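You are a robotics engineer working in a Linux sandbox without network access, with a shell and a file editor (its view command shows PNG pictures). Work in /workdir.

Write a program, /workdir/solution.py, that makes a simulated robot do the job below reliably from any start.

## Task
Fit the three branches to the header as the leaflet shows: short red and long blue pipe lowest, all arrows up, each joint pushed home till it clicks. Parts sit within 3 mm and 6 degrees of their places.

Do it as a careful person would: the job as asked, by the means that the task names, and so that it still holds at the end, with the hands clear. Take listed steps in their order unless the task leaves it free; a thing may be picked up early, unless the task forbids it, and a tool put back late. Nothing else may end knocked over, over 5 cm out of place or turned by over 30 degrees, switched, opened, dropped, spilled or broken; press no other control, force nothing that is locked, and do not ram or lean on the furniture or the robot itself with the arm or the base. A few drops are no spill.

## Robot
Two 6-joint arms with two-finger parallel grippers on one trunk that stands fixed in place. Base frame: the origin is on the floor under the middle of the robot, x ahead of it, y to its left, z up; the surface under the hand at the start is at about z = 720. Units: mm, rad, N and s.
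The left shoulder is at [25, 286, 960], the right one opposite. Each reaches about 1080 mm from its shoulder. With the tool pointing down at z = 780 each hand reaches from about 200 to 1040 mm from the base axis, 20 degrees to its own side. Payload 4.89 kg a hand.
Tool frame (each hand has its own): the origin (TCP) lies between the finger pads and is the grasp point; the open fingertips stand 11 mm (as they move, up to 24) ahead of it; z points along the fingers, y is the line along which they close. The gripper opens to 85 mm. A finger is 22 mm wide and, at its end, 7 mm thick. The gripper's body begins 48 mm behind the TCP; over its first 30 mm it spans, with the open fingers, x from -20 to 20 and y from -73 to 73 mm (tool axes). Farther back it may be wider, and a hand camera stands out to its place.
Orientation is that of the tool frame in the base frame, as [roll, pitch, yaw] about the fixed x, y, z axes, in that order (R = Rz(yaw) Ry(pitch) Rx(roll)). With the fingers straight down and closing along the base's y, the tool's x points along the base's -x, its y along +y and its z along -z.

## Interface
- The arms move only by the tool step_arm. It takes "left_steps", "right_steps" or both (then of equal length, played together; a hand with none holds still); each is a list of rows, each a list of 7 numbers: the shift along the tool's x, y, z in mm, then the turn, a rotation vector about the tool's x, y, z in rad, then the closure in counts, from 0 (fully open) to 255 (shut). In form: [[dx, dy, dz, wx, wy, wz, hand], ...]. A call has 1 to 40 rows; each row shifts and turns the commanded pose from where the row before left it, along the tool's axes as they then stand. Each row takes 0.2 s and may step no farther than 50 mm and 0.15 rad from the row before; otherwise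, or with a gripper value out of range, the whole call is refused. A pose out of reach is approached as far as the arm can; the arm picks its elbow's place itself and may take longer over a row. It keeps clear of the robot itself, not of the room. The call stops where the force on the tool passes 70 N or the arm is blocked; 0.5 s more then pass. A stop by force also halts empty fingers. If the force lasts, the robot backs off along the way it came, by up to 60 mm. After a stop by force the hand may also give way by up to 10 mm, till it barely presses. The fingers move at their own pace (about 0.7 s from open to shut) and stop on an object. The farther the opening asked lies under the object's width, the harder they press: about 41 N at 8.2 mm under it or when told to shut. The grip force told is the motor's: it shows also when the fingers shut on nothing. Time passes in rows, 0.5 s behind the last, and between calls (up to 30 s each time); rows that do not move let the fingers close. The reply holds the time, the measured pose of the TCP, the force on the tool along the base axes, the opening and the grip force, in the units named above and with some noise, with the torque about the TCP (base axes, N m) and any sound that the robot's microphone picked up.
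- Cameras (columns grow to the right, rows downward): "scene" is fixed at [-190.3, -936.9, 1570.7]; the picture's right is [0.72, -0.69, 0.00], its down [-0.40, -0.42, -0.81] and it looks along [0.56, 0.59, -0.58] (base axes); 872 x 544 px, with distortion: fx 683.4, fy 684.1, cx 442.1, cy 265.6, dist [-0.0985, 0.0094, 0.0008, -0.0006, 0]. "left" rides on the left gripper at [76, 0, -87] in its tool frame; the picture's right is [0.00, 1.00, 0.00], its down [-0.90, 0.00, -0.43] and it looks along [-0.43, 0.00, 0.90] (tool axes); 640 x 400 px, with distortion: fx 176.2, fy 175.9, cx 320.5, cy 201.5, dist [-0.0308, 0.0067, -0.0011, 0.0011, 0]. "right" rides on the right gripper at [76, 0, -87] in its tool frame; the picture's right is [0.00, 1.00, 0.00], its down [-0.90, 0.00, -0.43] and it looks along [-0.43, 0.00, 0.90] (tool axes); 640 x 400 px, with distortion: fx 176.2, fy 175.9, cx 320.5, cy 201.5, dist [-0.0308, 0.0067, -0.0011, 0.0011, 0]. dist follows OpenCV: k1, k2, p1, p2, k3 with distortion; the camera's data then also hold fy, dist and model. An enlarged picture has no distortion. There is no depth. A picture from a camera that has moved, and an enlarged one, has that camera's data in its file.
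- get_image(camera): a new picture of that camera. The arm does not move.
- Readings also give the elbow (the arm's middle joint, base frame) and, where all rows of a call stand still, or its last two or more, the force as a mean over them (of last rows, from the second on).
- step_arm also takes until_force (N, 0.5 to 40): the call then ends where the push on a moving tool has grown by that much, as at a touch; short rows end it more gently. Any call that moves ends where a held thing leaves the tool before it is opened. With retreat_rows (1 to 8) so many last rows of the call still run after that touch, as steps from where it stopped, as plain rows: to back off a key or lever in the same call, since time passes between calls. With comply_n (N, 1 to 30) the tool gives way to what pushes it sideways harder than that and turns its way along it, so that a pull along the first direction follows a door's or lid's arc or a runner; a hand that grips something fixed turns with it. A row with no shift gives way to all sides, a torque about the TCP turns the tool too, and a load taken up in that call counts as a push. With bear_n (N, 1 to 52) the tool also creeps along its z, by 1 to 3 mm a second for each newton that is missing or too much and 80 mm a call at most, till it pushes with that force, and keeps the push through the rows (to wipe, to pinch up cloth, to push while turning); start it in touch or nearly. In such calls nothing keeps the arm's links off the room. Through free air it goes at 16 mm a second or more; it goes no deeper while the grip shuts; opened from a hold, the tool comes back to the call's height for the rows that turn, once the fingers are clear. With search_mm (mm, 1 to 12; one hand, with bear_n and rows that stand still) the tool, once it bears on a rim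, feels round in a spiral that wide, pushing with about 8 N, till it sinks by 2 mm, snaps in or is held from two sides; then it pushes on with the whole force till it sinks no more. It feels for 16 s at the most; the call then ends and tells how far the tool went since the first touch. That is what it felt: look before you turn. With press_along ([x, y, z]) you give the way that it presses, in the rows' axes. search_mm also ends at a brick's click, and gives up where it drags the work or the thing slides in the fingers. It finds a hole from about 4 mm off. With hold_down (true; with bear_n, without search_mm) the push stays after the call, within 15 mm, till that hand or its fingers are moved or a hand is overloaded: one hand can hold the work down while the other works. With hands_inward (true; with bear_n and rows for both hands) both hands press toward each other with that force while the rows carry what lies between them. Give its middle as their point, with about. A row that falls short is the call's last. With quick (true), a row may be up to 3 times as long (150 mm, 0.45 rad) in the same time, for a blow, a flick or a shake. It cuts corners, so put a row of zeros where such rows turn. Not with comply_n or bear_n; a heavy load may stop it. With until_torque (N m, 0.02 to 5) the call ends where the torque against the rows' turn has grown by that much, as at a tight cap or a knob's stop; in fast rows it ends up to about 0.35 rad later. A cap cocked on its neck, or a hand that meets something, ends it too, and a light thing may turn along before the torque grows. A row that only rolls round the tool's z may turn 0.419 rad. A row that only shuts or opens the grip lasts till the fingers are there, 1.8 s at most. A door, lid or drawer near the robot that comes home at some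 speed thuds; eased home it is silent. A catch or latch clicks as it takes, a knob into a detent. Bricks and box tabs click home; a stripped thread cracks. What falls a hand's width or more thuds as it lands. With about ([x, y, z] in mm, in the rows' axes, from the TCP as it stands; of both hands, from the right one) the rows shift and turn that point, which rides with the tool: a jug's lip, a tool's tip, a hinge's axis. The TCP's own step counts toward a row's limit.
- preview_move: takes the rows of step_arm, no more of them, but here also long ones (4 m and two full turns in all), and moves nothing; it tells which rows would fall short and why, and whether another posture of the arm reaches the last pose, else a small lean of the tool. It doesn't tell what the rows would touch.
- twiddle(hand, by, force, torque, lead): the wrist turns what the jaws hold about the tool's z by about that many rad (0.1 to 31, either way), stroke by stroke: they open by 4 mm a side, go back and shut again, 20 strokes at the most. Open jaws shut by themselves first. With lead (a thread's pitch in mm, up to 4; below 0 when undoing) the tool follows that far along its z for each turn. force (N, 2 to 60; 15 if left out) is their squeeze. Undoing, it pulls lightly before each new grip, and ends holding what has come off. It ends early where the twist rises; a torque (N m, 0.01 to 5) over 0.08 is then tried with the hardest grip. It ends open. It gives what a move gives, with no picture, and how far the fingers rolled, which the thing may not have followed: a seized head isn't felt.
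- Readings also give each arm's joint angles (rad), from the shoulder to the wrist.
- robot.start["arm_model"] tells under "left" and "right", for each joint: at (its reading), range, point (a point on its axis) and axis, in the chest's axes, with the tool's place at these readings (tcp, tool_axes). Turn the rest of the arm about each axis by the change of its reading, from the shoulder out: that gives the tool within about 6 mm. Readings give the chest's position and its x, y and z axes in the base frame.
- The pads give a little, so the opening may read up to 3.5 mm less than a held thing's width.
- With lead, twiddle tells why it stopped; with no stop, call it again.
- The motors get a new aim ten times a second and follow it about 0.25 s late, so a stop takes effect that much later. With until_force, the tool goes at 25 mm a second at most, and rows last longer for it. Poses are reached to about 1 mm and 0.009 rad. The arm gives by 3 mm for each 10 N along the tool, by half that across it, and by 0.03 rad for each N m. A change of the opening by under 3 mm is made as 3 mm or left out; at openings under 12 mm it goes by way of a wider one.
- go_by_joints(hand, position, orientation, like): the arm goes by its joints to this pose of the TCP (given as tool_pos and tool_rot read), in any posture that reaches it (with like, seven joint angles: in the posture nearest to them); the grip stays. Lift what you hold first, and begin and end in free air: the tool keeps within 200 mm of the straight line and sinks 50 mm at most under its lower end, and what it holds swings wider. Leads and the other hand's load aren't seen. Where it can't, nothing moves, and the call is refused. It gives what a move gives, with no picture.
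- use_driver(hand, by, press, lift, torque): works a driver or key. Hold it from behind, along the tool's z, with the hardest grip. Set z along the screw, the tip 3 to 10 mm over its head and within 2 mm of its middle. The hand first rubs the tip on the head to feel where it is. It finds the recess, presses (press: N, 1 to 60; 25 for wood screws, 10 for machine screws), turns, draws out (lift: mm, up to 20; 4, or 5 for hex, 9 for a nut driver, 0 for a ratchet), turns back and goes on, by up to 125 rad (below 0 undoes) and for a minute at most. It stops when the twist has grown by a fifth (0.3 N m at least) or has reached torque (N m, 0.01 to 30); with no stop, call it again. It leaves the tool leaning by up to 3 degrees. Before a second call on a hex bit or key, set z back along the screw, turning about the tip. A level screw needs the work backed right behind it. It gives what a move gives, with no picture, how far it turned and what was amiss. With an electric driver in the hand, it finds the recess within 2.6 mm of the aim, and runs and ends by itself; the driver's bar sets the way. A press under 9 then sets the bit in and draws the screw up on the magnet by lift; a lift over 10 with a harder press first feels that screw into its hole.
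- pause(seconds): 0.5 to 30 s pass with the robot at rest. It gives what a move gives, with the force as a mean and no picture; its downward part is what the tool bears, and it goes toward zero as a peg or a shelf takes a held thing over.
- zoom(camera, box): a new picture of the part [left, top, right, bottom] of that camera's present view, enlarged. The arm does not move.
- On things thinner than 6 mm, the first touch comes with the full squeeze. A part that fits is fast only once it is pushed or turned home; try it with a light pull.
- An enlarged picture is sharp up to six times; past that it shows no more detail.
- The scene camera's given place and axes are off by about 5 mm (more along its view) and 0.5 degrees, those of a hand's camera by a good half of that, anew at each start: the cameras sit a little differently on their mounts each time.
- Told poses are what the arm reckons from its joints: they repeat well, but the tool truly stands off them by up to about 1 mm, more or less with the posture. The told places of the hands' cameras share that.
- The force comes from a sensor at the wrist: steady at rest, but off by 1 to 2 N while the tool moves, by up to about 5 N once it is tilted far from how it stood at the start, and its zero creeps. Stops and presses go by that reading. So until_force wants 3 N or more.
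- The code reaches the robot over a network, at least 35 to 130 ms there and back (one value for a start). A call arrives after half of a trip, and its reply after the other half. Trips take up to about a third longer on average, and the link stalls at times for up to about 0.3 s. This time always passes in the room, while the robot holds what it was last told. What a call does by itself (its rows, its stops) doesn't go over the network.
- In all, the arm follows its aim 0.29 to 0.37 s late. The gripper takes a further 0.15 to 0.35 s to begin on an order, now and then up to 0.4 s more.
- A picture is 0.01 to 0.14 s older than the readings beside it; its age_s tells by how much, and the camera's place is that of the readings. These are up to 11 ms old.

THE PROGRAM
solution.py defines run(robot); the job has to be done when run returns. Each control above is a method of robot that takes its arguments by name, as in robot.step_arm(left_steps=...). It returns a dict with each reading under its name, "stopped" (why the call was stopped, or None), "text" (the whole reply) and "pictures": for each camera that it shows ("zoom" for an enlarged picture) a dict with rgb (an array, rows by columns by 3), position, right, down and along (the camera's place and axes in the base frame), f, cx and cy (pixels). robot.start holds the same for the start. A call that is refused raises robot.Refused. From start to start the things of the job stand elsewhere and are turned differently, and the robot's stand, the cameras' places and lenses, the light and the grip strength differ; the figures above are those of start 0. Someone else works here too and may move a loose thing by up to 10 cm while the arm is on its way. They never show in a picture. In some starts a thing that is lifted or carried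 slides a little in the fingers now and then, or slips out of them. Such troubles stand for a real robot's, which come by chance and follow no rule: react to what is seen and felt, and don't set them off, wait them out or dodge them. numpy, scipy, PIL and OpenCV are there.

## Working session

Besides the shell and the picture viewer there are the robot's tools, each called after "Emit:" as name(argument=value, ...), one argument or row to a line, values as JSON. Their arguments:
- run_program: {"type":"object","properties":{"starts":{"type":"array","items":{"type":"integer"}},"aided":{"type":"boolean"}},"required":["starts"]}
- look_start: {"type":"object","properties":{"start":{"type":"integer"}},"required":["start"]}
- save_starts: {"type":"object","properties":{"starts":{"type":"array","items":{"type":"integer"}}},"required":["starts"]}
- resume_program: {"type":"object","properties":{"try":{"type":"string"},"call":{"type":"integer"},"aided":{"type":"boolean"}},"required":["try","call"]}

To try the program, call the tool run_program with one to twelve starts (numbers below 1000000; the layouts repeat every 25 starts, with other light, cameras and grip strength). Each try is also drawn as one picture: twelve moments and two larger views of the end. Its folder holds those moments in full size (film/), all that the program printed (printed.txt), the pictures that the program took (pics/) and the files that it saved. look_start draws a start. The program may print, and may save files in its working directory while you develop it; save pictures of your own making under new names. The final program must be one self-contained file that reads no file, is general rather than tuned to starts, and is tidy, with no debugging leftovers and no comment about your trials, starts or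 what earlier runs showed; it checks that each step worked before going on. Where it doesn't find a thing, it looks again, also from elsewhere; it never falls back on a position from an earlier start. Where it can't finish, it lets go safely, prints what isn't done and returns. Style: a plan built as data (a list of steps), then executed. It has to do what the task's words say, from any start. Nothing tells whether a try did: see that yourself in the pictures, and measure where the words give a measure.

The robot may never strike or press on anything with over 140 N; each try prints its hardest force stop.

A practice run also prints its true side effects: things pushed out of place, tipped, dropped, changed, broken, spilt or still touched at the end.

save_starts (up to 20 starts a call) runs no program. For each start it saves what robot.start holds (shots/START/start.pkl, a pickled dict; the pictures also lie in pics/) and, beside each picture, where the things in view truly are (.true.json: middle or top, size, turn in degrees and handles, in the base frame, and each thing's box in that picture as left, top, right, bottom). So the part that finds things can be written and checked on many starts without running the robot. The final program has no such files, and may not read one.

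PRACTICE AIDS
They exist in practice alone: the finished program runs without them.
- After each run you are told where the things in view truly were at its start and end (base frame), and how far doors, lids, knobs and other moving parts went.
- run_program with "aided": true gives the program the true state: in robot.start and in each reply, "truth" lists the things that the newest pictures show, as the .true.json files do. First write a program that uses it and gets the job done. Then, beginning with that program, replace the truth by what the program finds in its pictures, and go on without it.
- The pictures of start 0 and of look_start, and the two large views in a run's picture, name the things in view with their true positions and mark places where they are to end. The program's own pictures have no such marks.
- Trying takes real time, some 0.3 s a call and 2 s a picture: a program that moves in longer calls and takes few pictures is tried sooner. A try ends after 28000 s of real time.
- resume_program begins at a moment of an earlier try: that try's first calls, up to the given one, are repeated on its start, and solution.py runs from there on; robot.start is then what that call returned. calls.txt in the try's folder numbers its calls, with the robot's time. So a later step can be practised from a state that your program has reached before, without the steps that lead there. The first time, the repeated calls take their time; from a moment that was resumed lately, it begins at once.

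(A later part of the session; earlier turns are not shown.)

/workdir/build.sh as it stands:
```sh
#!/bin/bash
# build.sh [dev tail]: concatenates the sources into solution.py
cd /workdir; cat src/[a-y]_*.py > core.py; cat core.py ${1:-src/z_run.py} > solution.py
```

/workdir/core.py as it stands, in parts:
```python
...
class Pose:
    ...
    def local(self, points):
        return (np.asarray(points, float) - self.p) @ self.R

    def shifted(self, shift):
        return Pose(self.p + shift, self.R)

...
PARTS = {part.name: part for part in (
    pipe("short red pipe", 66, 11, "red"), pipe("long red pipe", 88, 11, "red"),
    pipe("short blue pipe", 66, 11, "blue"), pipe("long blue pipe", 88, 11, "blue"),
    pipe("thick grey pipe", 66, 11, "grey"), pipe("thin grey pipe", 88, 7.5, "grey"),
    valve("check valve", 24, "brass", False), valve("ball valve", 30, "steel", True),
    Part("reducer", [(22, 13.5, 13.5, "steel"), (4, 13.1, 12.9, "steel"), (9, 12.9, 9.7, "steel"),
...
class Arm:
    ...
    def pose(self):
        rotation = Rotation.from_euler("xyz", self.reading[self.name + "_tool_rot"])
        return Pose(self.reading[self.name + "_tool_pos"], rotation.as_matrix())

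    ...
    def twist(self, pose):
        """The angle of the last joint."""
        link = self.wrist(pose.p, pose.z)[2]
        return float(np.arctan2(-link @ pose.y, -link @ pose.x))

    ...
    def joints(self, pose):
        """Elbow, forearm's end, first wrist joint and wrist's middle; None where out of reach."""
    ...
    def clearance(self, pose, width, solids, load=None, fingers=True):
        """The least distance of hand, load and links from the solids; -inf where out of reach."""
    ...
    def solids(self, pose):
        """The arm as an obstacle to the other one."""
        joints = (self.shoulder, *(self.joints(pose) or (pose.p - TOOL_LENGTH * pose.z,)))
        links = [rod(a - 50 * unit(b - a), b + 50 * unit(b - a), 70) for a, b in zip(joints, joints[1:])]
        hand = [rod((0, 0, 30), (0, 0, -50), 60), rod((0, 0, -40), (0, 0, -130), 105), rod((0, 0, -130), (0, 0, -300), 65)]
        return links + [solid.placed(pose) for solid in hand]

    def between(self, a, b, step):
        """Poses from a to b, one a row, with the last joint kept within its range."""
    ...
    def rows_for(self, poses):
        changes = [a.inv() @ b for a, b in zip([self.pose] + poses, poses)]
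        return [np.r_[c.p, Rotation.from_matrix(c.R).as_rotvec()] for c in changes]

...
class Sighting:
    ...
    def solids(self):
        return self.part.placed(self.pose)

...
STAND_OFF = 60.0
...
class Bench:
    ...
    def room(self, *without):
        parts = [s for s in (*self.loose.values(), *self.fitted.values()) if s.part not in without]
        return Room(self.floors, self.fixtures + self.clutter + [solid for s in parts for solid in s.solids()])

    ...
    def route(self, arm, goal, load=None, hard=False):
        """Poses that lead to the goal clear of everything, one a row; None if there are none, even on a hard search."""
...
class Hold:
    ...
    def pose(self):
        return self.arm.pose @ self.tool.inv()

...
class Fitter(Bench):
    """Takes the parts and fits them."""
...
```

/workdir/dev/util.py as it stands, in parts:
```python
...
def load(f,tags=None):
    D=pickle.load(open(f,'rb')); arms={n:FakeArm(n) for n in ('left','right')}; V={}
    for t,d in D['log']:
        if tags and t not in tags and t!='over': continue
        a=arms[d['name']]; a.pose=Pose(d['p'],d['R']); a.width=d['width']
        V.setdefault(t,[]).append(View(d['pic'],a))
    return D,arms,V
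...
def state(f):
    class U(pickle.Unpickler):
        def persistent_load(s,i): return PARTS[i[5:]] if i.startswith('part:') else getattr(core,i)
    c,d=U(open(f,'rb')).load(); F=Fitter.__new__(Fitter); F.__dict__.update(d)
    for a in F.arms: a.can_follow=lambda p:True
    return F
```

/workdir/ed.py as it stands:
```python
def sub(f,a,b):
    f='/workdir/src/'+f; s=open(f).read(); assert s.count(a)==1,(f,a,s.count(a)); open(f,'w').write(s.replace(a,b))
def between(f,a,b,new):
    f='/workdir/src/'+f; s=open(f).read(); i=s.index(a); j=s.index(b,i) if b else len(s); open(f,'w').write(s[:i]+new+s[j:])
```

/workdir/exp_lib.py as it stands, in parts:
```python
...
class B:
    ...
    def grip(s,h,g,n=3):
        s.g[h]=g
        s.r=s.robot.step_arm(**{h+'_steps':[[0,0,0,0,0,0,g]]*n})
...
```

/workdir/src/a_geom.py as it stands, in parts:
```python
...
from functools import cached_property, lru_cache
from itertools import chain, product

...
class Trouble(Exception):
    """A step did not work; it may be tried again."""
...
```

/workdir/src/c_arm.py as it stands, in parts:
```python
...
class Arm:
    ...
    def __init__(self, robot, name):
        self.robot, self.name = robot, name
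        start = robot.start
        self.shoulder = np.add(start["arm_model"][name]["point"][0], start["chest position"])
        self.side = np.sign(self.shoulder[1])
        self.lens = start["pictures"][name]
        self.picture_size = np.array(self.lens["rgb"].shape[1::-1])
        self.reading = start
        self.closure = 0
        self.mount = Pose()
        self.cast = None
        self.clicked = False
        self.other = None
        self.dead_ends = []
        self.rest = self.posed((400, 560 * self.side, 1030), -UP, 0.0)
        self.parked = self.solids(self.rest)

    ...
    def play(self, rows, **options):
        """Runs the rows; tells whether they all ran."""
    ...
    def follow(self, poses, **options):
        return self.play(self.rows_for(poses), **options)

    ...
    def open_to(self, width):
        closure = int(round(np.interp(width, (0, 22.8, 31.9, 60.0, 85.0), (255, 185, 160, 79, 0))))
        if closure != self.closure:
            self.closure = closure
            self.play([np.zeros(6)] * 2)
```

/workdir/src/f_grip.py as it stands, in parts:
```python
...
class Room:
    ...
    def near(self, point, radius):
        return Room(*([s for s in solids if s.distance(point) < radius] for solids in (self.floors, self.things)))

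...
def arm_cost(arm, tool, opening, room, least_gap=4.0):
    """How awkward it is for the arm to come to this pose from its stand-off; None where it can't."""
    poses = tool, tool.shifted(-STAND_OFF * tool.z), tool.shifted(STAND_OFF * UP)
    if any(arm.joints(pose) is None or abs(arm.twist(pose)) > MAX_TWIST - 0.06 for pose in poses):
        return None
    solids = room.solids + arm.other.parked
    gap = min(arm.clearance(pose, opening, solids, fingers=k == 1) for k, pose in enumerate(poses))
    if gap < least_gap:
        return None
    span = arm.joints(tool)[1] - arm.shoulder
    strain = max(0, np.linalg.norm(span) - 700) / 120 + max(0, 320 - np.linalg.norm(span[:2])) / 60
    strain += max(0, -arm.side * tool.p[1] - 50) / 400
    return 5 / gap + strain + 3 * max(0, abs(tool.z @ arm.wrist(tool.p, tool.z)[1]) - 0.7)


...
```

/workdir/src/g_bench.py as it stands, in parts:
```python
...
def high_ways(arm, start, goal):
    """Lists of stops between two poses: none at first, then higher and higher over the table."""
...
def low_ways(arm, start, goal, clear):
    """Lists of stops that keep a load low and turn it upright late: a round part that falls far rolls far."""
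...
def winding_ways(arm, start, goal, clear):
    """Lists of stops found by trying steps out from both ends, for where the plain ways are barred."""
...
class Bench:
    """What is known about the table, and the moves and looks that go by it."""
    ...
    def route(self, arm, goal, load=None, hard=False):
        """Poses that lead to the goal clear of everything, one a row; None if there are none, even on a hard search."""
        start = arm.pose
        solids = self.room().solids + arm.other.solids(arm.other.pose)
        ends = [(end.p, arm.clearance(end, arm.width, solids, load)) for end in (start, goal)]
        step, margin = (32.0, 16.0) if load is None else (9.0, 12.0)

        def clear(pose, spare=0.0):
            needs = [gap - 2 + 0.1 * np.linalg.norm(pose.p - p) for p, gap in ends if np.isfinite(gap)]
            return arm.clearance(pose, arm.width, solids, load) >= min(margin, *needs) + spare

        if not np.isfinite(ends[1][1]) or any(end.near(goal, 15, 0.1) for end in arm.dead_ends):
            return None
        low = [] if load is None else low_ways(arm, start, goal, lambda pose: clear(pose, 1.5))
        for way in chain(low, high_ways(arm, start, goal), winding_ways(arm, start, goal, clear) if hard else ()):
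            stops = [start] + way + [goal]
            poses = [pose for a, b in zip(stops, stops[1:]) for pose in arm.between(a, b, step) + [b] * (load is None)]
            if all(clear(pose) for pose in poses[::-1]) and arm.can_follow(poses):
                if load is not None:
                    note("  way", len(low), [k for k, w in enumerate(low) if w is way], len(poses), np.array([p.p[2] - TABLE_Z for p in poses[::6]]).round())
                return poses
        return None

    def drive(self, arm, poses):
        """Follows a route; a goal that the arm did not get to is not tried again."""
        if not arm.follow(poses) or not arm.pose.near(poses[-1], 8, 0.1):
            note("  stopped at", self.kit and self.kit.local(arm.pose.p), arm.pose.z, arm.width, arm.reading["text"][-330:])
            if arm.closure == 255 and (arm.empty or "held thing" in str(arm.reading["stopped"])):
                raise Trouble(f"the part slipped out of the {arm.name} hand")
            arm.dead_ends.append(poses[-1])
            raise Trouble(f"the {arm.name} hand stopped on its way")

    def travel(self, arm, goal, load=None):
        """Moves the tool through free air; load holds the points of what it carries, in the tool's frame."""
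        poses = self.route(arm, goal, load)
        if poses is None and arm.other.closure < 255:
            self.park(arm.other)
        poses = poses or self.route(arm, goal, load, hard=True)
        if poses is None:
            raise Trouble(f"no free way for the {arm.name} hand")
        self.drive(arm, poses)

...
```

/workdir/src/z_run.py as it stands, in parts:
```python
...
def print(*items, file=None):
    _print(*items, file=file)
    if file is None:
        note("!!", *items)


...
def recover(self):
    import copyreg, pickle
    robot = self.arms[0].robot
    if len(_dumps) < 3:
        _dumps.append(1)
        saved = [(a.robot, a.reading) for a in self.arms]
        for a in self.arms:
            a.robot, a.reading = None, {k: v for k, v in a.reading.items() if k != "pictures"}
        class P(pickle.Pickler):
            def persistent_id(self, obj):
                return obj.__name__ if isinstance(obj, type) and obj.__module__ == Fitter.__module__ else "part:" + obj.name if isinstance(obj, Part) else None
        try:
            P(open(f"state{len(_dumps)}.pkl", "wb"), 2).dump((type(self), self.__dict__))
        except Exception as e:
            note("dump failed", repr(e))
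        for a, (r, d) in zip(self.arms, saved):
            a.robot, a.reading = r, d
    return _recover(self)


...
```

```bash
cd /workdir && cp solution.py v/sol_021.py; awk '/== fit the ball valve/,/== fit the short blue/' runs/021_start55/notes.txt | cut -c1-200; grep -h -A1 "in joint\|pressed\|spin" runs/021_start5[036]/notes.txt | grep -B1 -A1 "pressed" | cut -c1-150
```

```text
== fit the ball valve to the blue branch 398.9
  inspect ball valve [  71.04 -357.49   26.43] [0.89 0.46 0.01] 0.78 0.59
  pick ball valve right Grip 2.44 s -34.0 th 55.0 reach 6 False open 43
  last look [ 0.44  0.12 -0.  ] [0.76]
  down [-0.51  0.07 -0.09] False [ 0.8  0.9 -0.7]
  shut 26.7 27.0 [ 0.1  0.7 -0.5] 28.5
  in hand [ 0.15 -0.77 -0.39] 0.69 [0.91]
  way 4 [0] 99 [ 71.  71.  71.  77.  91.  91.  81.  71.  71.  71.  71.  87.  91. 116. 161. 191. 191.]
  stopped at [ -29.44 -368.58   70.83] [-0.51 -0.25 -0.82] 0.0 87, 1.777, -0.333]
right_elbow: [281.9, -395.0, 1322.1]
right joints allow a turn about the tool's z of: [3.316, -2.618]
chest position: [0.2, 0.0, 959.8]
chest axes: [[1.0, 0.0001, 0.0], [-0.0001, 1.0, 0.0], [0.0, 0.0, 1.0]]
stopped in row 11 (right hand): the held thing left the tool; the commanded pose is now the measured one
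!! fit the ball valve to the blue branch: the part slipped out of the right hand
== fit the ball valve to the blue branch 433.9
  left in joint? 0.09 0.02 [ 0.55  1.06 10.64] [ 0.1  -0.05 -0.99]
  faces [  nan   nan   nan  0.94 -0.04  0.93]
  faces [  nan   nan   nan -0.13  0.37  0.37]
  faces [ nan  nan  nan 0.27 0.11 0.09]
  faces [  nan   nan   nan  0.25 -0.17   nan]
  faces [  nan   nan   nan -0.06  0.37 -0.03]
  faces [ nan  nan  nan 0.21  nan 0.19]
  faces [  nan   nan  0.1  -0.19   nan   nan]
  found long red pipe [133.09 323.33  23.21] [-0.5  -0.86  0.01] 0.83 0.32
  found short blue pipe [123.71 267.58  22.9 ] [ 0.61  0.79 -0.01] 0.83 0.35
  found thin grey pipe [ 10.34 320.21  60.53] [-0.01  0.    1.  ] 0.71 0.18
  found check valve [-88.61 -20.18  26.32] [-1.    0.02 -0.01] 0.52 0.6
  found ball valve [  15.82 -361.05   26.21] [0.9  0.43 0.  ] 0.77 0.61
  found reducer [-100.34 -324.17   25.59] [-0.7  -0.7  -0.14] 0.66 0.17
  found red stop end [ 135.68 -265.85   26.7 ] [-0.95 -0.31  0.03] 0.86 0.68
  found blue stop end [ -28.84 -249.03   26.87] [0.26 0.96 0.06] 0.88 0.71
  found white stop end [ -88.75 -283.88   23.47] [ 0.91 -0.41  0.04] 0.82 0.25
  inspect ball valve [  16.16 -360.8    26.73] [0.9  0.43 0.  ] 0.76 0.59
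  pick ball valve right Grip 2.31 s 29.47 th 62.0 reach 4 False open 43
  last look [ 0.23  0.16 -0.  ] [0.69]
  down [ 0.09 -0.45 -0.29] False [ 0.3  0.8 -0.9]
  shut 26.7 27.0 [ 1.   0.4 -0.9] 27.3
  in hand [-1.32 -0.34  2.3 ] 4.33 [0.81]
  way 4 [0] 97 [ 75.  75.  81.  85.  85.  85.  78.  85.  91. 105. 115. 130. 145. 173. 217. 245. 247.]
  in hand [-1.61  0.15  2.53] 4.91 [0.86]
  way 1 [0] 5 [246.]
  in hand [ 0.01  0.05 -0.44] 1.13 [0.85]
  line up [-0.45 -0.39 -0.14] 0.84 [0.84 0.67] base [ 0.48 -0.42  0.39] [0.78 0.7 ]
  lower 20.62 8 [-0.38 -0.24  7.82] [-0.1  0.3 -2. ] False False
  lower 6.32 8 [-0.25 -0.06  1.85] [ 0.1  0.2 -0.5] False False
  spin -0.09 [0.83 0.69]
  in joint [ 0.12 -0.43  2.13] 0.28 spin -0.39 [0.77 0.73]
  pressed [ 1.21 -0.53 -2.21] [ 0.  -0.9  2.2] True True
  in joint [ 0.5  -0.27  0.62] 0.08 spin 0.59 [0.7  0.71]
== fit the check valve to the red branch 590.1
  faces [  nan   nan  0.89 -0.02  0.82   nan]
  inspect check valve [-88.1  -19.72  26.16] [-1.    0.01  0.  ] 0.58 0.63
  pick check valve left Grip 1.82 s 26.57 th 69.0 reach 6 False open 43
  last look [ 0.02 -0.24 -0.  ] [0.78]
  down [ 0.38 -0.13  0.78] False [-0.2 -1.  -0.4]
  shut 26.7 27.0 [-0.1 -0.5 -0.5] 27.9
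  in hand [ 0.35 -0.36  0.02] 0.19 [0.85]
  way 4 [0] 54 [ 72.  82.  82.  92. 102. 127. 172. 212. 212.]
  in hand [-1.09 -0.43  1.1 ] 0.76 [0.82]
  line up [0.25 0.71 0.2 ] 0.46 [0.75 0.76] base [-0.11  0.06  0.05] [0.77 0.82]
  lower 20.85 8 [ 0.51 -0.04  8.05] [-1.  -0.3  0.6] False False
  lower 6.55 8 [ 0.5  -0.04  1.85] [-1.1 -0.2  0.5] False False
  spin -0.15 [0.8  0.72]
  in joint [0.33 0.15 1.77] 0.21 spin -0.14 [0.79 0.74]
  pressed [ 0.86 -0.41 -1.85] [-0.2 -0.6  3.4] True True
  in joint [-0.46 -0.22  1.35] 0.52 spin -0.47 [0.67 0.68]
== fit the reducer to the white branch 683.3
  inspect reducer [-100.29 -324.51   25.71] [-0.7  -0.7  -0.11] 0.67 0.26
  pick reducer left Grip 1.49 s 11.59 th 62.0 reach 6 False open 36
!! fit the reducer to the white branch: no free way for the left hand
== fit the reducer to the white branch 700.2
  found long red pipe [132.98 323.38  22.92] [-0.51 -0.86  0.01] 0.82 0.32
  found short blue pipe [123.59 267.58  22.63] [ 0.61  0.79 -0.  ] 0.81 0.33
  found thin grey pipe [ 10.08 320.41  60.4 ] [-0.01 -0.    1.  ] 0.68 0.18
  found reducer [-100.33 -324.25   24.82] [-0.7  -0.7  -0.14] 0.62 0.14
  found red stop end [ 135.73 -265.78   27.  ] [-0.95 -0.31  0.03] 0.85 0.67
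  found blue stop end [ -28.81 -248.95   27.19] [0.26 0.96 0.06] 0.88 0.71
  found white stop end [ -88.69 -283.71   22.88] [ 0.91 -0.41  0.04] 0.8 0.25
  inspect reducer [-100.31 -324.48   24.79] [-0.7 -0.7 -0.1] 0.66 0.26
  pick reducer left Grip 2.19 s 16.23 th 62.0 reach 6 False open 36
!! fit the reducer to the white branch: no free way for the left hand
== fit the reducer to the white branch 802.1
  found long red pipe [133.21 323.33  22.73] [-0.51 -0.86  0.01] 0.84 0.33
  found short blue pipe [123.82 267.51  22.54] [ 0.61  0.79 -0.01] 0.83 0.32
  found thin grey pipe [ 10.3  320.5   60.09] [-0.01 -0.    1.  ] 0.68 0.19
  found reducer [-100.34 -324.2    25.46] [-0.7  -0.7  -0.13] 0.6 0.12
  found red stop end [ 135.66 -265.84   26.34] [-0.95 -0.31  0.03] 0.85 0.68
  found blue stop end [ -28.99 -248.99   26.44] [0.26 0.96 0.05] 0.88 0.7
  found white stop end [ -88.71 -283.81   23.28] [ 0.91 -0.42  0.05] 0.79 0.27
  inspect reducer [-100.45 -324.51   25.16] [-0.7 -0.7 -0.1] 0.72 0.29
  pick reducer left Grip 2.77 s 11.59 th 62.0 reach 4 False open 36
!! fit the reducer to the white branch: no free way for the left hand
== fit the reducer to the white branch 898.3
  found long red pipe [133.24 323.33  22.86] [-0.51 -0.86  0.  ] 0.84 0.33
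  found short blue pipe [123.86 267.56  22.61] [ 0.61  0.79 -0.  ] 0.82 0.35
  found thin grey pipe [ 10.25 320.17  60.47] [-0.01  0.    1.  ] 0.69 0.17
  found reducer [-100.49 -324.23   25.36] [-0.7  -0.7  -0.12] 0.62 0.15
  found red stop end [ 135.72 -265.8    26.49] [-0.95 -0.31  0.03] 0.85 0.68
  found blue stop end [ -28.82 -248.97   27.11] [0.26 0.96 0.06] 0.89 0.73
  found white stop end [ -88.72 -283.67   23.41] [ 0.91 -0.41  0.04] 0.8 0.28
  inspect reducer [-100.29 -324.19   25.18] [-0.7 -0.7 -0.1] 0.72 0.3
  pick reducer right Grip 0.71 s 16.23 th 105.0 reach 6 False open 36
  last look [-0.13 -0.15  0.  ] [0.61]
  down [-0.01  0.05 -0.15] False [0.3 0.1 0. ]
  shut 19.7 20.0 [-0.3  0.9  0. ] 28.0
  in hand [-1.36  0.36  1.87] 0.68 [0.68]
  way 4 [0] 22 [76. 81. 65. 51.]
  in hand [-0.61 -0.84  0.02] 0.18 [0.62]
  laid [ 0.09 -0.48 -0.98] False [-176.   -196.     12.79]
  inspect reducer [-180.73 -194.59   13.27] [ 0.04 -0.99 -0.1 ] 0.74 0.31
  pick reducer left Grip 2.48 s -16.23 th 62.0 reach 6 False open 43
  last look [-0.21  0.58 -0.  ] [0.75]
  down [ 0.17 -0.32 -0.11] False [ 1.  -1.3  0.2]
  shut 26.1 27.0 [ 0.8 -1.4  0.3] 27.6
  in hand [-0.8  -1.39 -0.95] 0.33 [0.64]
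  way 4 [0] 50 [ 60.  60.  60.  60.  60.  82. 126. 170. 170.]
  in hand [-0.75 -0.12  0.52] 0.26 [0.82]
  line up [-0.66 -0.03 -0.7 ] 0.49 [0.77 0.64] base [ 0.28 -0.16  0.18] [0.94 0.66]
  lower 20.49 8 [-0.23 -0.33  8.28] [ 0.  -1.2 -0.6] False False
  lower 13.78 26 [-0.38 -0.02  1.34] [ 0.6 -0.8 16. ] False False
  lower 6.84 34 [-0.46 -0.08 -0.11] [ 0.6 -2.1 25.5] False True
  in joint [ 0.3  -0.    0.71] 0.18 spin 0.0 [0.8  0.69]
== fit the short blue pipe to the blue branch 1090.7
  in joint [0.38 0.81 1.67] 0.17 spin 0.03 [0.76 0.72]
  pressed [ 0.98  0.16 -1.55] [-0.1  0.2  2.5] True True
  in joint [0.03 0.26 0.87] 0.1 spin 0.46 [0.65 0.67]
--
  in joint [ 0.05 -0.13  1.59] 0.18 spin -0.0 [0.8  0.77]
  pressed [ 0.56 -0.1  -1.66] [-0.8  0.4  3.2] True True
  in joint [0.02 0.37 0.81] 0.17 spin -0.15 [0.73 0.75]
--
  in joint [-0.63  0.09  2.07] 0.34 spin -0.18 [0.73 0.74]
  pressed [ 0.88 -0.19 -2.81] [-0.5  0.8  2.8] True True
  in joint [-0.49  0.03  0.9 ] 0.18 spin 0.3 [0.73 0.7 ]
--
  in joint [1.74 0.8  0.78] 0.42 spin -0.45 [0.33 0.77]
  pressed [ 1.22 -0.2  -1.32] [-1.7  0.8  3.2] True True
  in joint [-0.03  0.05  0.83] 0.1 spin -0.37 [0.75 0.77]
--
  in joint [0.83 0.21 1.44] 0.2 spin 0.1 [0.71 0.66]
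  pressed [ 1.5  -0.26 -1.87] [-0.5 -0.2  2.5] True True
  in joint [ 0.26 -0.55  0.56] 0.15 spin 0.62 [0.71 0.68]
--
  in joint [-0.21  0.46  1.96] 0.27 spin 0.27 [0.85 0.7 ]
  pressed [ 1.2  -1.41 -2.5 ] [-0.2 -0.2  3.6] True True
  in joint [-0.16 -0.14  0.97] 0.17 spin 0.08 [0.71 0.76]
```

```bash
cd /workdir/dev && ../build.sh && cat > t_way.py <<'EOF'
from util import *
F=state(sys.argv[1])
pick=F.tried[-1]; arm=pick.arm; s=F.loose[pick.grip.part.name]
tool=s.pose@pick.grip.tool; goal=tool.shifted(-STAND_OFF*tool.z)
print(arm.name,F.kit.local(arm.pose.p),arm.pose.z,arm.twist(arm.pose),arm.width,'goal',F.kit.local(goal.p),goal.z,arm.twist(goal),'other',arm.other.pose.p,arm.other.rest.p, len(arm.dead_ends))
sol=F.room().solids+arm.other.solids(arm.other.pose)
print([arm.clearance(e,arm.width,sol) for e in (arm.pose,goal)], arm.joints(goal))
t=time.time(); r=F.route(arm,goal); print('route',r and len(r),time.time()-t)
t=time.time(); r=F.route(arm,goal,hard=True); print('route',r and len(r),time.time()-t)
if r: print(np.array([np.r_[F.kit.local(p.p),p.z,arm.twist(p)] for p in r[::3]]))
EOF
python3 t_way.py ../runs/021_start55/state2.pkl; grep -n -i "preview" ../runs/021_start55/calls.txt | wc -l; sed -n '1,3p' ../runs/021_start55/calls.txt | cut -c1-300
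```

```text
left [-137.96  490.08  310.23] [-0. -0. -1.] 0.00590504996508506 58.9 goal [-140.05 -363.26   89.54] [ 0.4   0.39 -0.83] -1.1706020656597511 other [ 400.4 -559.6 1031.2] [ 400. -560. 1030.] 0
[np.float64(60.0), np.float64(48.20808498468001)] (array([ 219.83,   87.91, 1171.6 ]), array([ 378.34, -241.86, 1030.92]), array([ 257.57, -299.91, 1030.92]), array([ 299.94, -388.06, 1010.08]))
route 37 0.0785360336303711
route 37 0.07830691337585449
[[-138.02  466.38  304.1     0.01    0.01   -1.     -0.03]
 [-138.19  395.27  285.71    0.04    0.04   -1.     -0.12]
 [-138.37  324.15  267.32    0.08    0.08   -0.99   -0.22]
 [-138.54  253.04  248.93    0.11    0.11   -0.99   -0.32]
 [-138.71  181.93  230.54    0.15    0.14   -0.98   -0.42]
 [-138.89  110.82  212.15    0.19    0.18   -0.97   -0.52]
 [-139.06   39.71  193.76    0.22    0.21   -0.95   -0.62]
 [-139.24  -31.4   175.37    0.26    0.25   -0.93   -0.71]
 [-139.41 -102.51  156.98    0.29    0.28   -0.92   -0.81]
 [-139.59 -173.63  138.59    0.32    0.31   -0.89   -0.91]
 [-139.76 -244.74  120.2     0.35    0.34   -0.87   -1.01]
 [-139.94 -315.85  101.81    0.38    0.37   -0.85   -1.11]
 [-140.05 -363.26   89.54    0.4     0.39   -0.83   -1.17]]
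703
1 0.1 s preview_move
2 1.3 s step_arm
3 1.3 s zoom
```

```bash
cd /workdir && python3 - <<'EOF'
import pickle,numpy as np
s=pickle.load(open('shots/0/start.pkl','rb'))
for k,v in s['arm_model']['left'].items(): print(k,np.round(v,2).tolist() if not isinstance(v,(str,dict)) else v)
print(np.round(s['arm_model']['right']['range'],2).tolist())
EOF
awk '$2>=683 && $2<=702' runs/021_start55/calls.txt | awk '{print $1,$2,$4}' | uniq -f2 -c | head -30; cat dev/tail_prev.py
```

```text
at [0.25, 0.38, 0.0, 1.46, 1.84, 1.57, 0.25]
range [[-2.97, 2.97], [-1.66, 1.95], [0.0, 0.0], [0.03, 2.86], [-1.15, 4.76], [-2.97, 2.97], [-3.05, 3.05]]
point [[60.0, 420.0, 0.0], [25.4, 286.4, 0.0], [25.4, 286.4, 0.0], [212.6, 373.2, 393.9], [578.1, 278.5, 288.5], [546.3, 155.5, 288.5], [643.2, 130.5, 188.6]]
axis [[0.0, 0.0, -1.0], [0.25, 0.97, 0.0], [0.0, 0.0, 0.0], [0.25, 0.97, 0.0], [-0.25, -0.97, 0.0], [0.97, -0.25, 0.0], [-0.0, -0.0, 1.0]]
      1 437 683.3 step_arm
      1 438 683.3 zoom
      1 439 683.7 preview_move
      2 440 686.4 step_arm
      1 442 687.9 preview_move
      1 443 691.1 step_arm
      1 444 691.1 zoom
      1 445 691.3 preview_move
      1 446 693.3 step_arm
      1 447 693.4 zoom
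      1 448 696.5 preview_move
      1 449 700.2 step_arm
      6 450 700.3 preview_move


def note(*items):
    pass


def run(robot):
    import re, pickle
    shim(robot); f = Fitter(robot)
    np.set_printoptions(precision=2, suppress=True, linewidth=200)
    out = []
    rng = np.random.default_rng(0)
    for a in f.arms:
        a.move(a.rest)
    for n in range(260):
        a = f.arms[n % 2]
        el = rng.uniform(0.15, 1.5); az = rng.uniform(-1.9, 1.9)
        z = -bearing(np.pi + az, el)
        p = np.array([680, rng.uniform(-350, 500) * a.side, rng.uniform(760, 1080)])
        tw = rng.uniform(-2.5, 2.5)
        first = a.posed(p, z, tw)
        if a.joints(first) is None: continue
        lead = a.between(a.pose, first, 200.0)
        lead = [lead[len(lead) // 3], lead[2 * len(lead) // 3], first]
        poses = lead + [a.posed(p - (13 * k, 0, 0), z, tw) for k in range(1, 38)]
        ch = [u.inv() @ v for u, v in zip([a.pose] + poses, poses)]
        rows = [[float(v) for v in np.r_[c.p, Rotation.from_matrix(c.R).as_rotvec()]] + [0] for c in ch]
        try:
            t = robot.preview_move(**{a.name + "_steps": rows})["text"]
        except robot.Refused as e:
            t = "refused " + str(e)
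        out.append((a.name, [(q.p, q.R) for q in poses], t))
    pickle.dump(out, open("prev.pkl", "wb"))
    print(len(out))Traceback (most recent call last):
  File "<stdin>", line 3, in <module>
    return _wrapfunc(a, 'round', decimals=decimals, out=out)
    return _wrapit(obj, method, *args, **kwds)
    result = getattr(arr, method)(*args, **kwds)
numpy._core._exceptions._UFuncOutputCastingError: Cannot cast ufunc 'multiply' output from dtype('float64') to dtype('bool') with casting rule 'same_kind'
```

```bash
cd /workdir && cat > dev/tail_why.py <<'EOF'


def note(*items):
    pass


def load_state(robot, f):
    import pickle
    class U(pickle.Unpickler):
        def persistent_load(s, i): return PARTS[i[5:]] if i.startswith('part:') else globals()[i]
    c, d = U(open(f, 'rb')).load(); F = Fitter.__new__(Fitter); F.__dict__.update(d)
    r = robot.pause(seconds=0.5)
    for a in F.arms:
        a.robot, a.reading = robot, r
    return F


def run(robot):
    F = load_state(robot, "/workdir/runs/021_start55/state2.pkl")
    pick = F.tried[-1]; arm = pick.arm; s = F.loose[pick.grip.part.name]
    tool = s.pose @ pick.grip.tool; goal = tool.shifted(-STAND_OFF * tool.z)
    poses = arm.between(arm.pose, goal, 32)
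    steps = [row.tolist() + [arm.closure] for row in arm.rows_for(poses)]
    print(len(steps), robot.preview_move(left_steps=steps)["text"][:700])
EOF
./build.sh dev/tail_why.py
```

```text
(no output)
```

Emit:
resume_program(
  try="021_start55",
  call=447,
)

```text
start 55: the program ran to its end; ended at 695 s after 2 calls; force stops 0; side effects: none; picture: runs/022_start55/film.png
truly, at the start (base frame, mm): short red pipe middle [450.0, 203.0, 743.0], turned -104.0 degrees; check valve middle [449.0, 50.0, 746.0], turned 179.0 degrees; long red pipe middle [670.0, 393.0, 743.0], turned -30.0 degrees; red stop end middle [674.0, -196.0, 746.0], turned -73.0 degrees; long blue pipe middle [588.0, 512.0, 731.0], turned -90.0 degrees; ball valve middle [606.0, -282.0, 746.0], turned 117.0 degrees; short blue pipe middle [662.0, 337.0, 743.0], turned 143.0 degrees; blue stop end middle [509.0, -180.0, 746.0], turned -15.0 degrees; thick grey pipe middle [435.0, 351.0, 743.0], turned -160.0 degrees; pipe reducer middle [437.0, -255.0, 745.0], turned -86.0 degrees; thin grey pipe middle [548.0, 390.0, 780.0], turned -90.0 degrees; white stop end middle [449.0, -214.0, 742.0], turned -114.0 degrees; header kit board middle [548.0, 70.0, 737.0], turned -90.0 degrees; header stand middle [538.0, 70.0, 768.0], turned -90.0 degrees; air vent middle [510.0, 574.0, 762.0], turned -90.0 degrees; blue thermometer middle [448.0, 574.0, 743.0], turned -90.0 degrees
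truly, at the end (base frame, mm): short red pipe middle [538.0, 165.0, 815.0], turned 161.0 degrees; check valve middle [538.0, 165.0, 860.0], turned 90.0 degrees; long red pipe middle [671.0, 393.0, 743.0], turned -31.0 degrees; red stop end middle [674.0, -196.0, 746.0], turned -73.0 degrees; long blue pipe middle [538.0, 70.0, 826.0], turned 180.0 degrees; ball valve middle [531.0, 70.0, 885.0], turned -90.0 degrees; short blue pipe middle [662.0, 337.0, 743.0], turned 143.0 degrees; blue stop end middle [509.0, -180.0, 746.0], turned -15.0 degrees; thick grey pipe middle [538.0, -25.0, 815.0], turned -134.0 degrees; pipe reducer middle [437.0, -255.0, 745.0], turned -83.0 degrees; thin grey pipe middle [548.0, 390.0, 780.0], turned -90.0 degrees; white stop end middle [449.0, -214.0, 742.0], turned -114.0 degrees; header stand middle [538.0, 70.0, 768.0], turned -90.0 degrees; blue thermometer middle [448.0, 574.0, 743.0], turned -90.0 degrees; air vent middle [510.0, 574.0, 762.0], turned -90.0 degrees; red thermometer middle [448.0, 646.0, 743.0], turned -90.0 degrees
36 left hand would fall short: row 26, 27, 28, 29, 30, 31, 32, 33, 34, 35, 36 (row 26: the arm would meet the other arm; short by 21.0 mm and 0.07 rad; no clear posture reaches the last pose from here; it does with the tool turned by [0.052, -0.471, -0.209] rad about the base axes)
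```

Emit:
resume_program(
  try="021_start55",
  call=449,
)

```text
start 55: the program ran to its end; ended at 701 s after 2 calls; force stops 0; side effects: none; picture: runs/023_start55/film.png
truly, at the start (base frame, mm): short red pipe middle [450.0, 203.0, 743.0], turned -104.0 degrees; check valve middle [449.0, 50.0, 746.0], turned 179.0 degrees; long red pipe middle [670.0, 393.0, 743.0], turned -30.0 degrees; red stop end middle [674.0, -196.0, 746.0], turned -73.0 degrees; long blue pipe middle [588.0, 512.0, 731.0], turned -90.0 degrees; ball valve middle [606.0, -282.0, 746.0], turned 117.0 degrees; short blue pipe middle [662.0, 337.0, 743.0], turned 143.0 degrees; blue stop end middle [509.0, -180.0, 746.0], turned -15.0 degrees; thick grey pipe middle [435.0, 351.0, 743.0], turned -160.0 degrees; pipe reducer middle [437.0, -255.0, 745.0], turned -86.0 degrees; thin grey pipe middle [548.0, 390.0, 780.0], turned -90.0 degrees; white stop end middle [449.0, -214.0, 742.0], turned -114.0 degrees; header kit board middle [548.0, 70.0, 737.0], turned -90.0 degrees; header stand middle [538.0, 70.0, 768.0], turned -90.0 degrees; air vent middle [510.0, 574.0, 762.0], turned -90.0 degrees; blue thermometer middle [448.0, 574.0, 743.0], turned -90.0 degrees
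truly, at the end (base frame, mm): short red pipe middle [538.0, 165.0, 815.0], turned 161.0 degrees; check valve middle [538.0, 165.0, 860.0], turned 90.0 degrees; long red pipe middle [671.0, 393.0, 743.0], turned -31.0 degrees; red stop end middle [674.0, -196.0, 746.0], turned -73.0 degrees; long blue pipe middle [538.0, 70.0, 826.0], turned 180.0 degrees; ball valve middle [531.0, 70.0, 885.0], turned -90.0 degrees; short blue pipe middle [662.0, 337.0, 743.0], turned 143.0 degrees; blue stop end middle [509.0, -180.0, 746.0], turned -15.0 degrees; thick grey pipe middle [538.0, -25.0, 815.0], turned -134.0 degrees; pipe reducer middle [437.0, -255.0, 745.0], turned -83.0 degrees; thin grey pipe middle [548.0, 390.0, 780.0], turned -90.0 degrees; white stop end middle [449.0, -214.0, 742.0], turned -114.0 degrees; blue thermometer middle [448.0, 574.0, 743.0], turned -90.0 degrees; air vent middle [510.0, 574.0, 762.0], turned -90.0 degrees; red thermometer middle [448.0, 646.0, 743.0], turned -90.0 degrees; air vent middle [510.0, 646.0, 762.0], turned -90.0 degrees
36 left hand would fall short: row 35, 36 (row 35: the arm would meet the other arm; short by 8.0 mm and 0.017 rad; no clear posture reaches the last pose from here; it does with the tool turned by [-0.244, 0.017, -0.105] rad about the base axes)
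```

View /workdir/runs/021_start55/film.png

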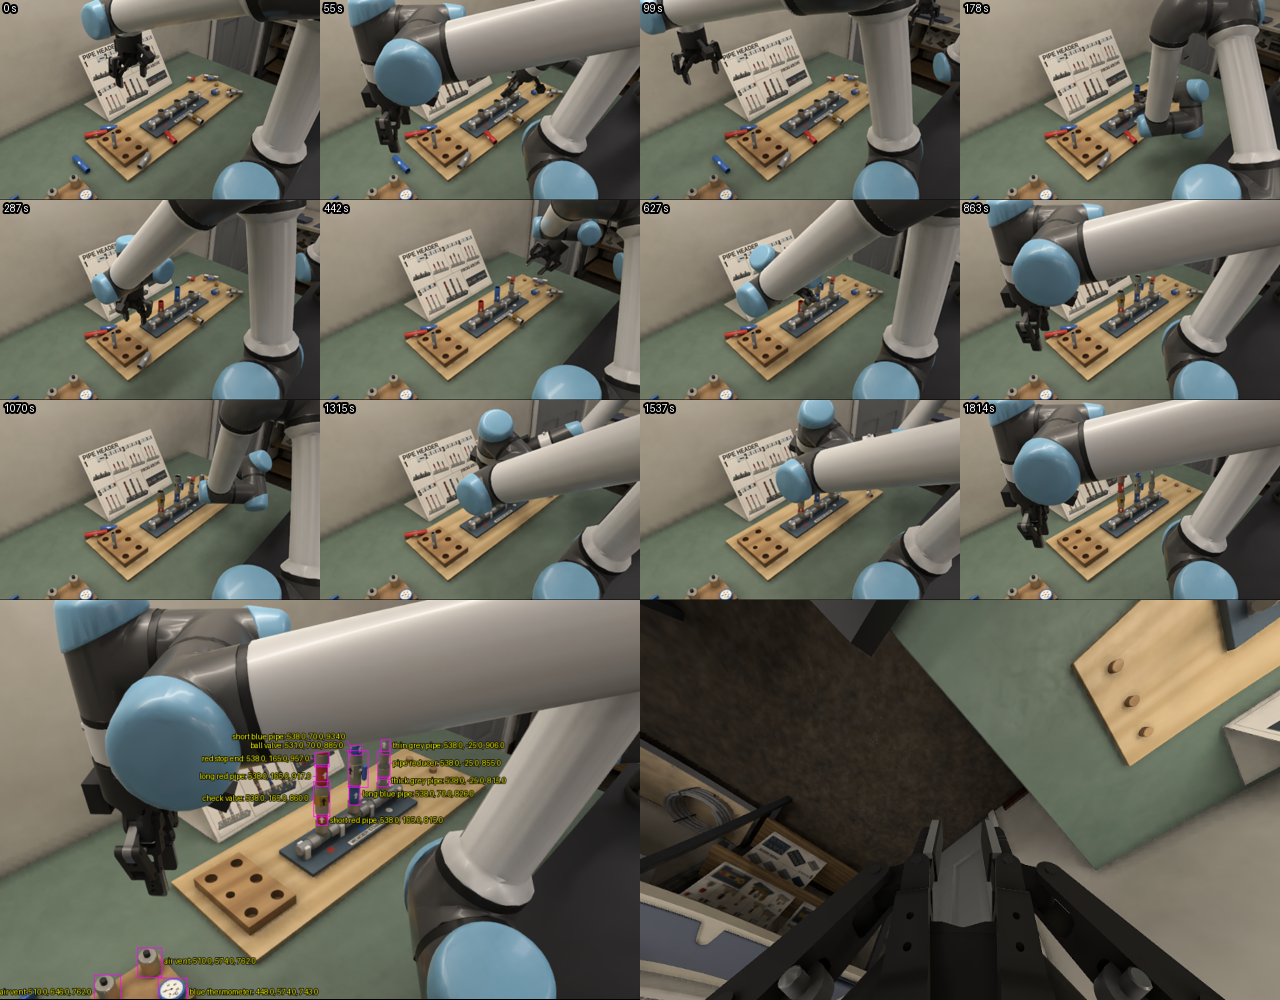

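```bash
cd /workdir && python3 - <<'EOF'
from ed import *
sub('c_arm.py','(400, 560 * self.side, 1030)','(380, 650 * self.side, 1050)')
sub('f_grip.py','''    strain += max(0, -arm.side * tool.p[1] - 50) / 400
''','''    strain += max(0, -arm.side * tool.p[1] - 50) / 400
    strain += 1.5 * sum(end.near(poses[1], 70, 0.4) for end in arm.dead_ends)
''')
sub('g_bench.py','''        if poses is None:
            raise Trouble(f"no free way''','''        if poses is None:
            arm.dead_ends.append(goal)
            raise Trouble(f"no free way''')
between('g_bench.py','''        low = [] if load is None''','''    def drive(self''','''        low = [] if load is None else low_ways(arm, start, goal, lambda pose: clear(pose, 1.5))
        ways = chain(low, high_ways(arm, start, goal), winding_ways(arm, start, goal, clear) if hard else ())
        routes = (rows([start] + way + [goal]) for way in ways)
        free = (poses for poses in routes if all(clear(pose) for pose in poses[::-1]))
        return next(filter(arm.can_follow, islice(free, 8)), None)

''')
sub('g_bench.py','''        if not np.isfinite(ends[1][1])''','''        def rows(stops):
            legs = (arm.between(a, b, step) + [b] * (load is None) for a, b in zip(stops, stops[1:]))
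            return list(chain(*legs))

        if not np.isfinite(ends[1][1])''')
sub('a_geom.py','import chain, product','import chain, islice, product')
EOF
cat > dev/tail_fault.py <<'EOF'


_drive = Bench.drive
_rng = []


def drive(self, arm, poses):
    if not _rng:
        _rng.append(np.random.default_rng(int(abs(arm.lens["cx"]) * 1000)))
    rng = _rng[0]
    if arm.closure == 255 and len(poses) > 12 and len(_rng) < 7 and rng.random() < 0.4:
        _rng.append(1)
        k = int(rng.uniform(0.15, 1.0) * (len(poses) - 4))
        arm.follow(poses[:max(1, k - 3)])
        rows = arm.rows_for(poses[max(1, k - 3):k + 4])
        shut = [255] * 2 + [110] * 10
        arm.reading = arm.robot.step_arm(**{arm.name + "_steps": [[float(v) for v in r] + [c] for r, c in zip(rows, shut)]})
        note("  FORCED DROP", self.held.part.name, self.kit.local(self.held.pose.p), self.held.pose.z)
        arm.closure = 110
        arm.play([np.zeros(6)] * 3)
        arm.open_to(0)
        raise Trouble("forced drop")
    return _drive(self, arm, poses)


Bench.drive = drive
EOF
cat src/z_run.py dev/tail_fault.py > /tmp/tail.py; sed -i 's/len(_dumps) < 3/len(_dumps) < 14/' src/z_run.py /tmp/tail.py; ./build.sh /tmp/tail.py; cd dev; python3 t_plan.py 0 1
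```

```text
25 1.1l 0.6l M1.1G 2.1r 2.9l 0.7r 0.4r 1.7l 0.8l 1.1r 0.5r 0.4r t23
```

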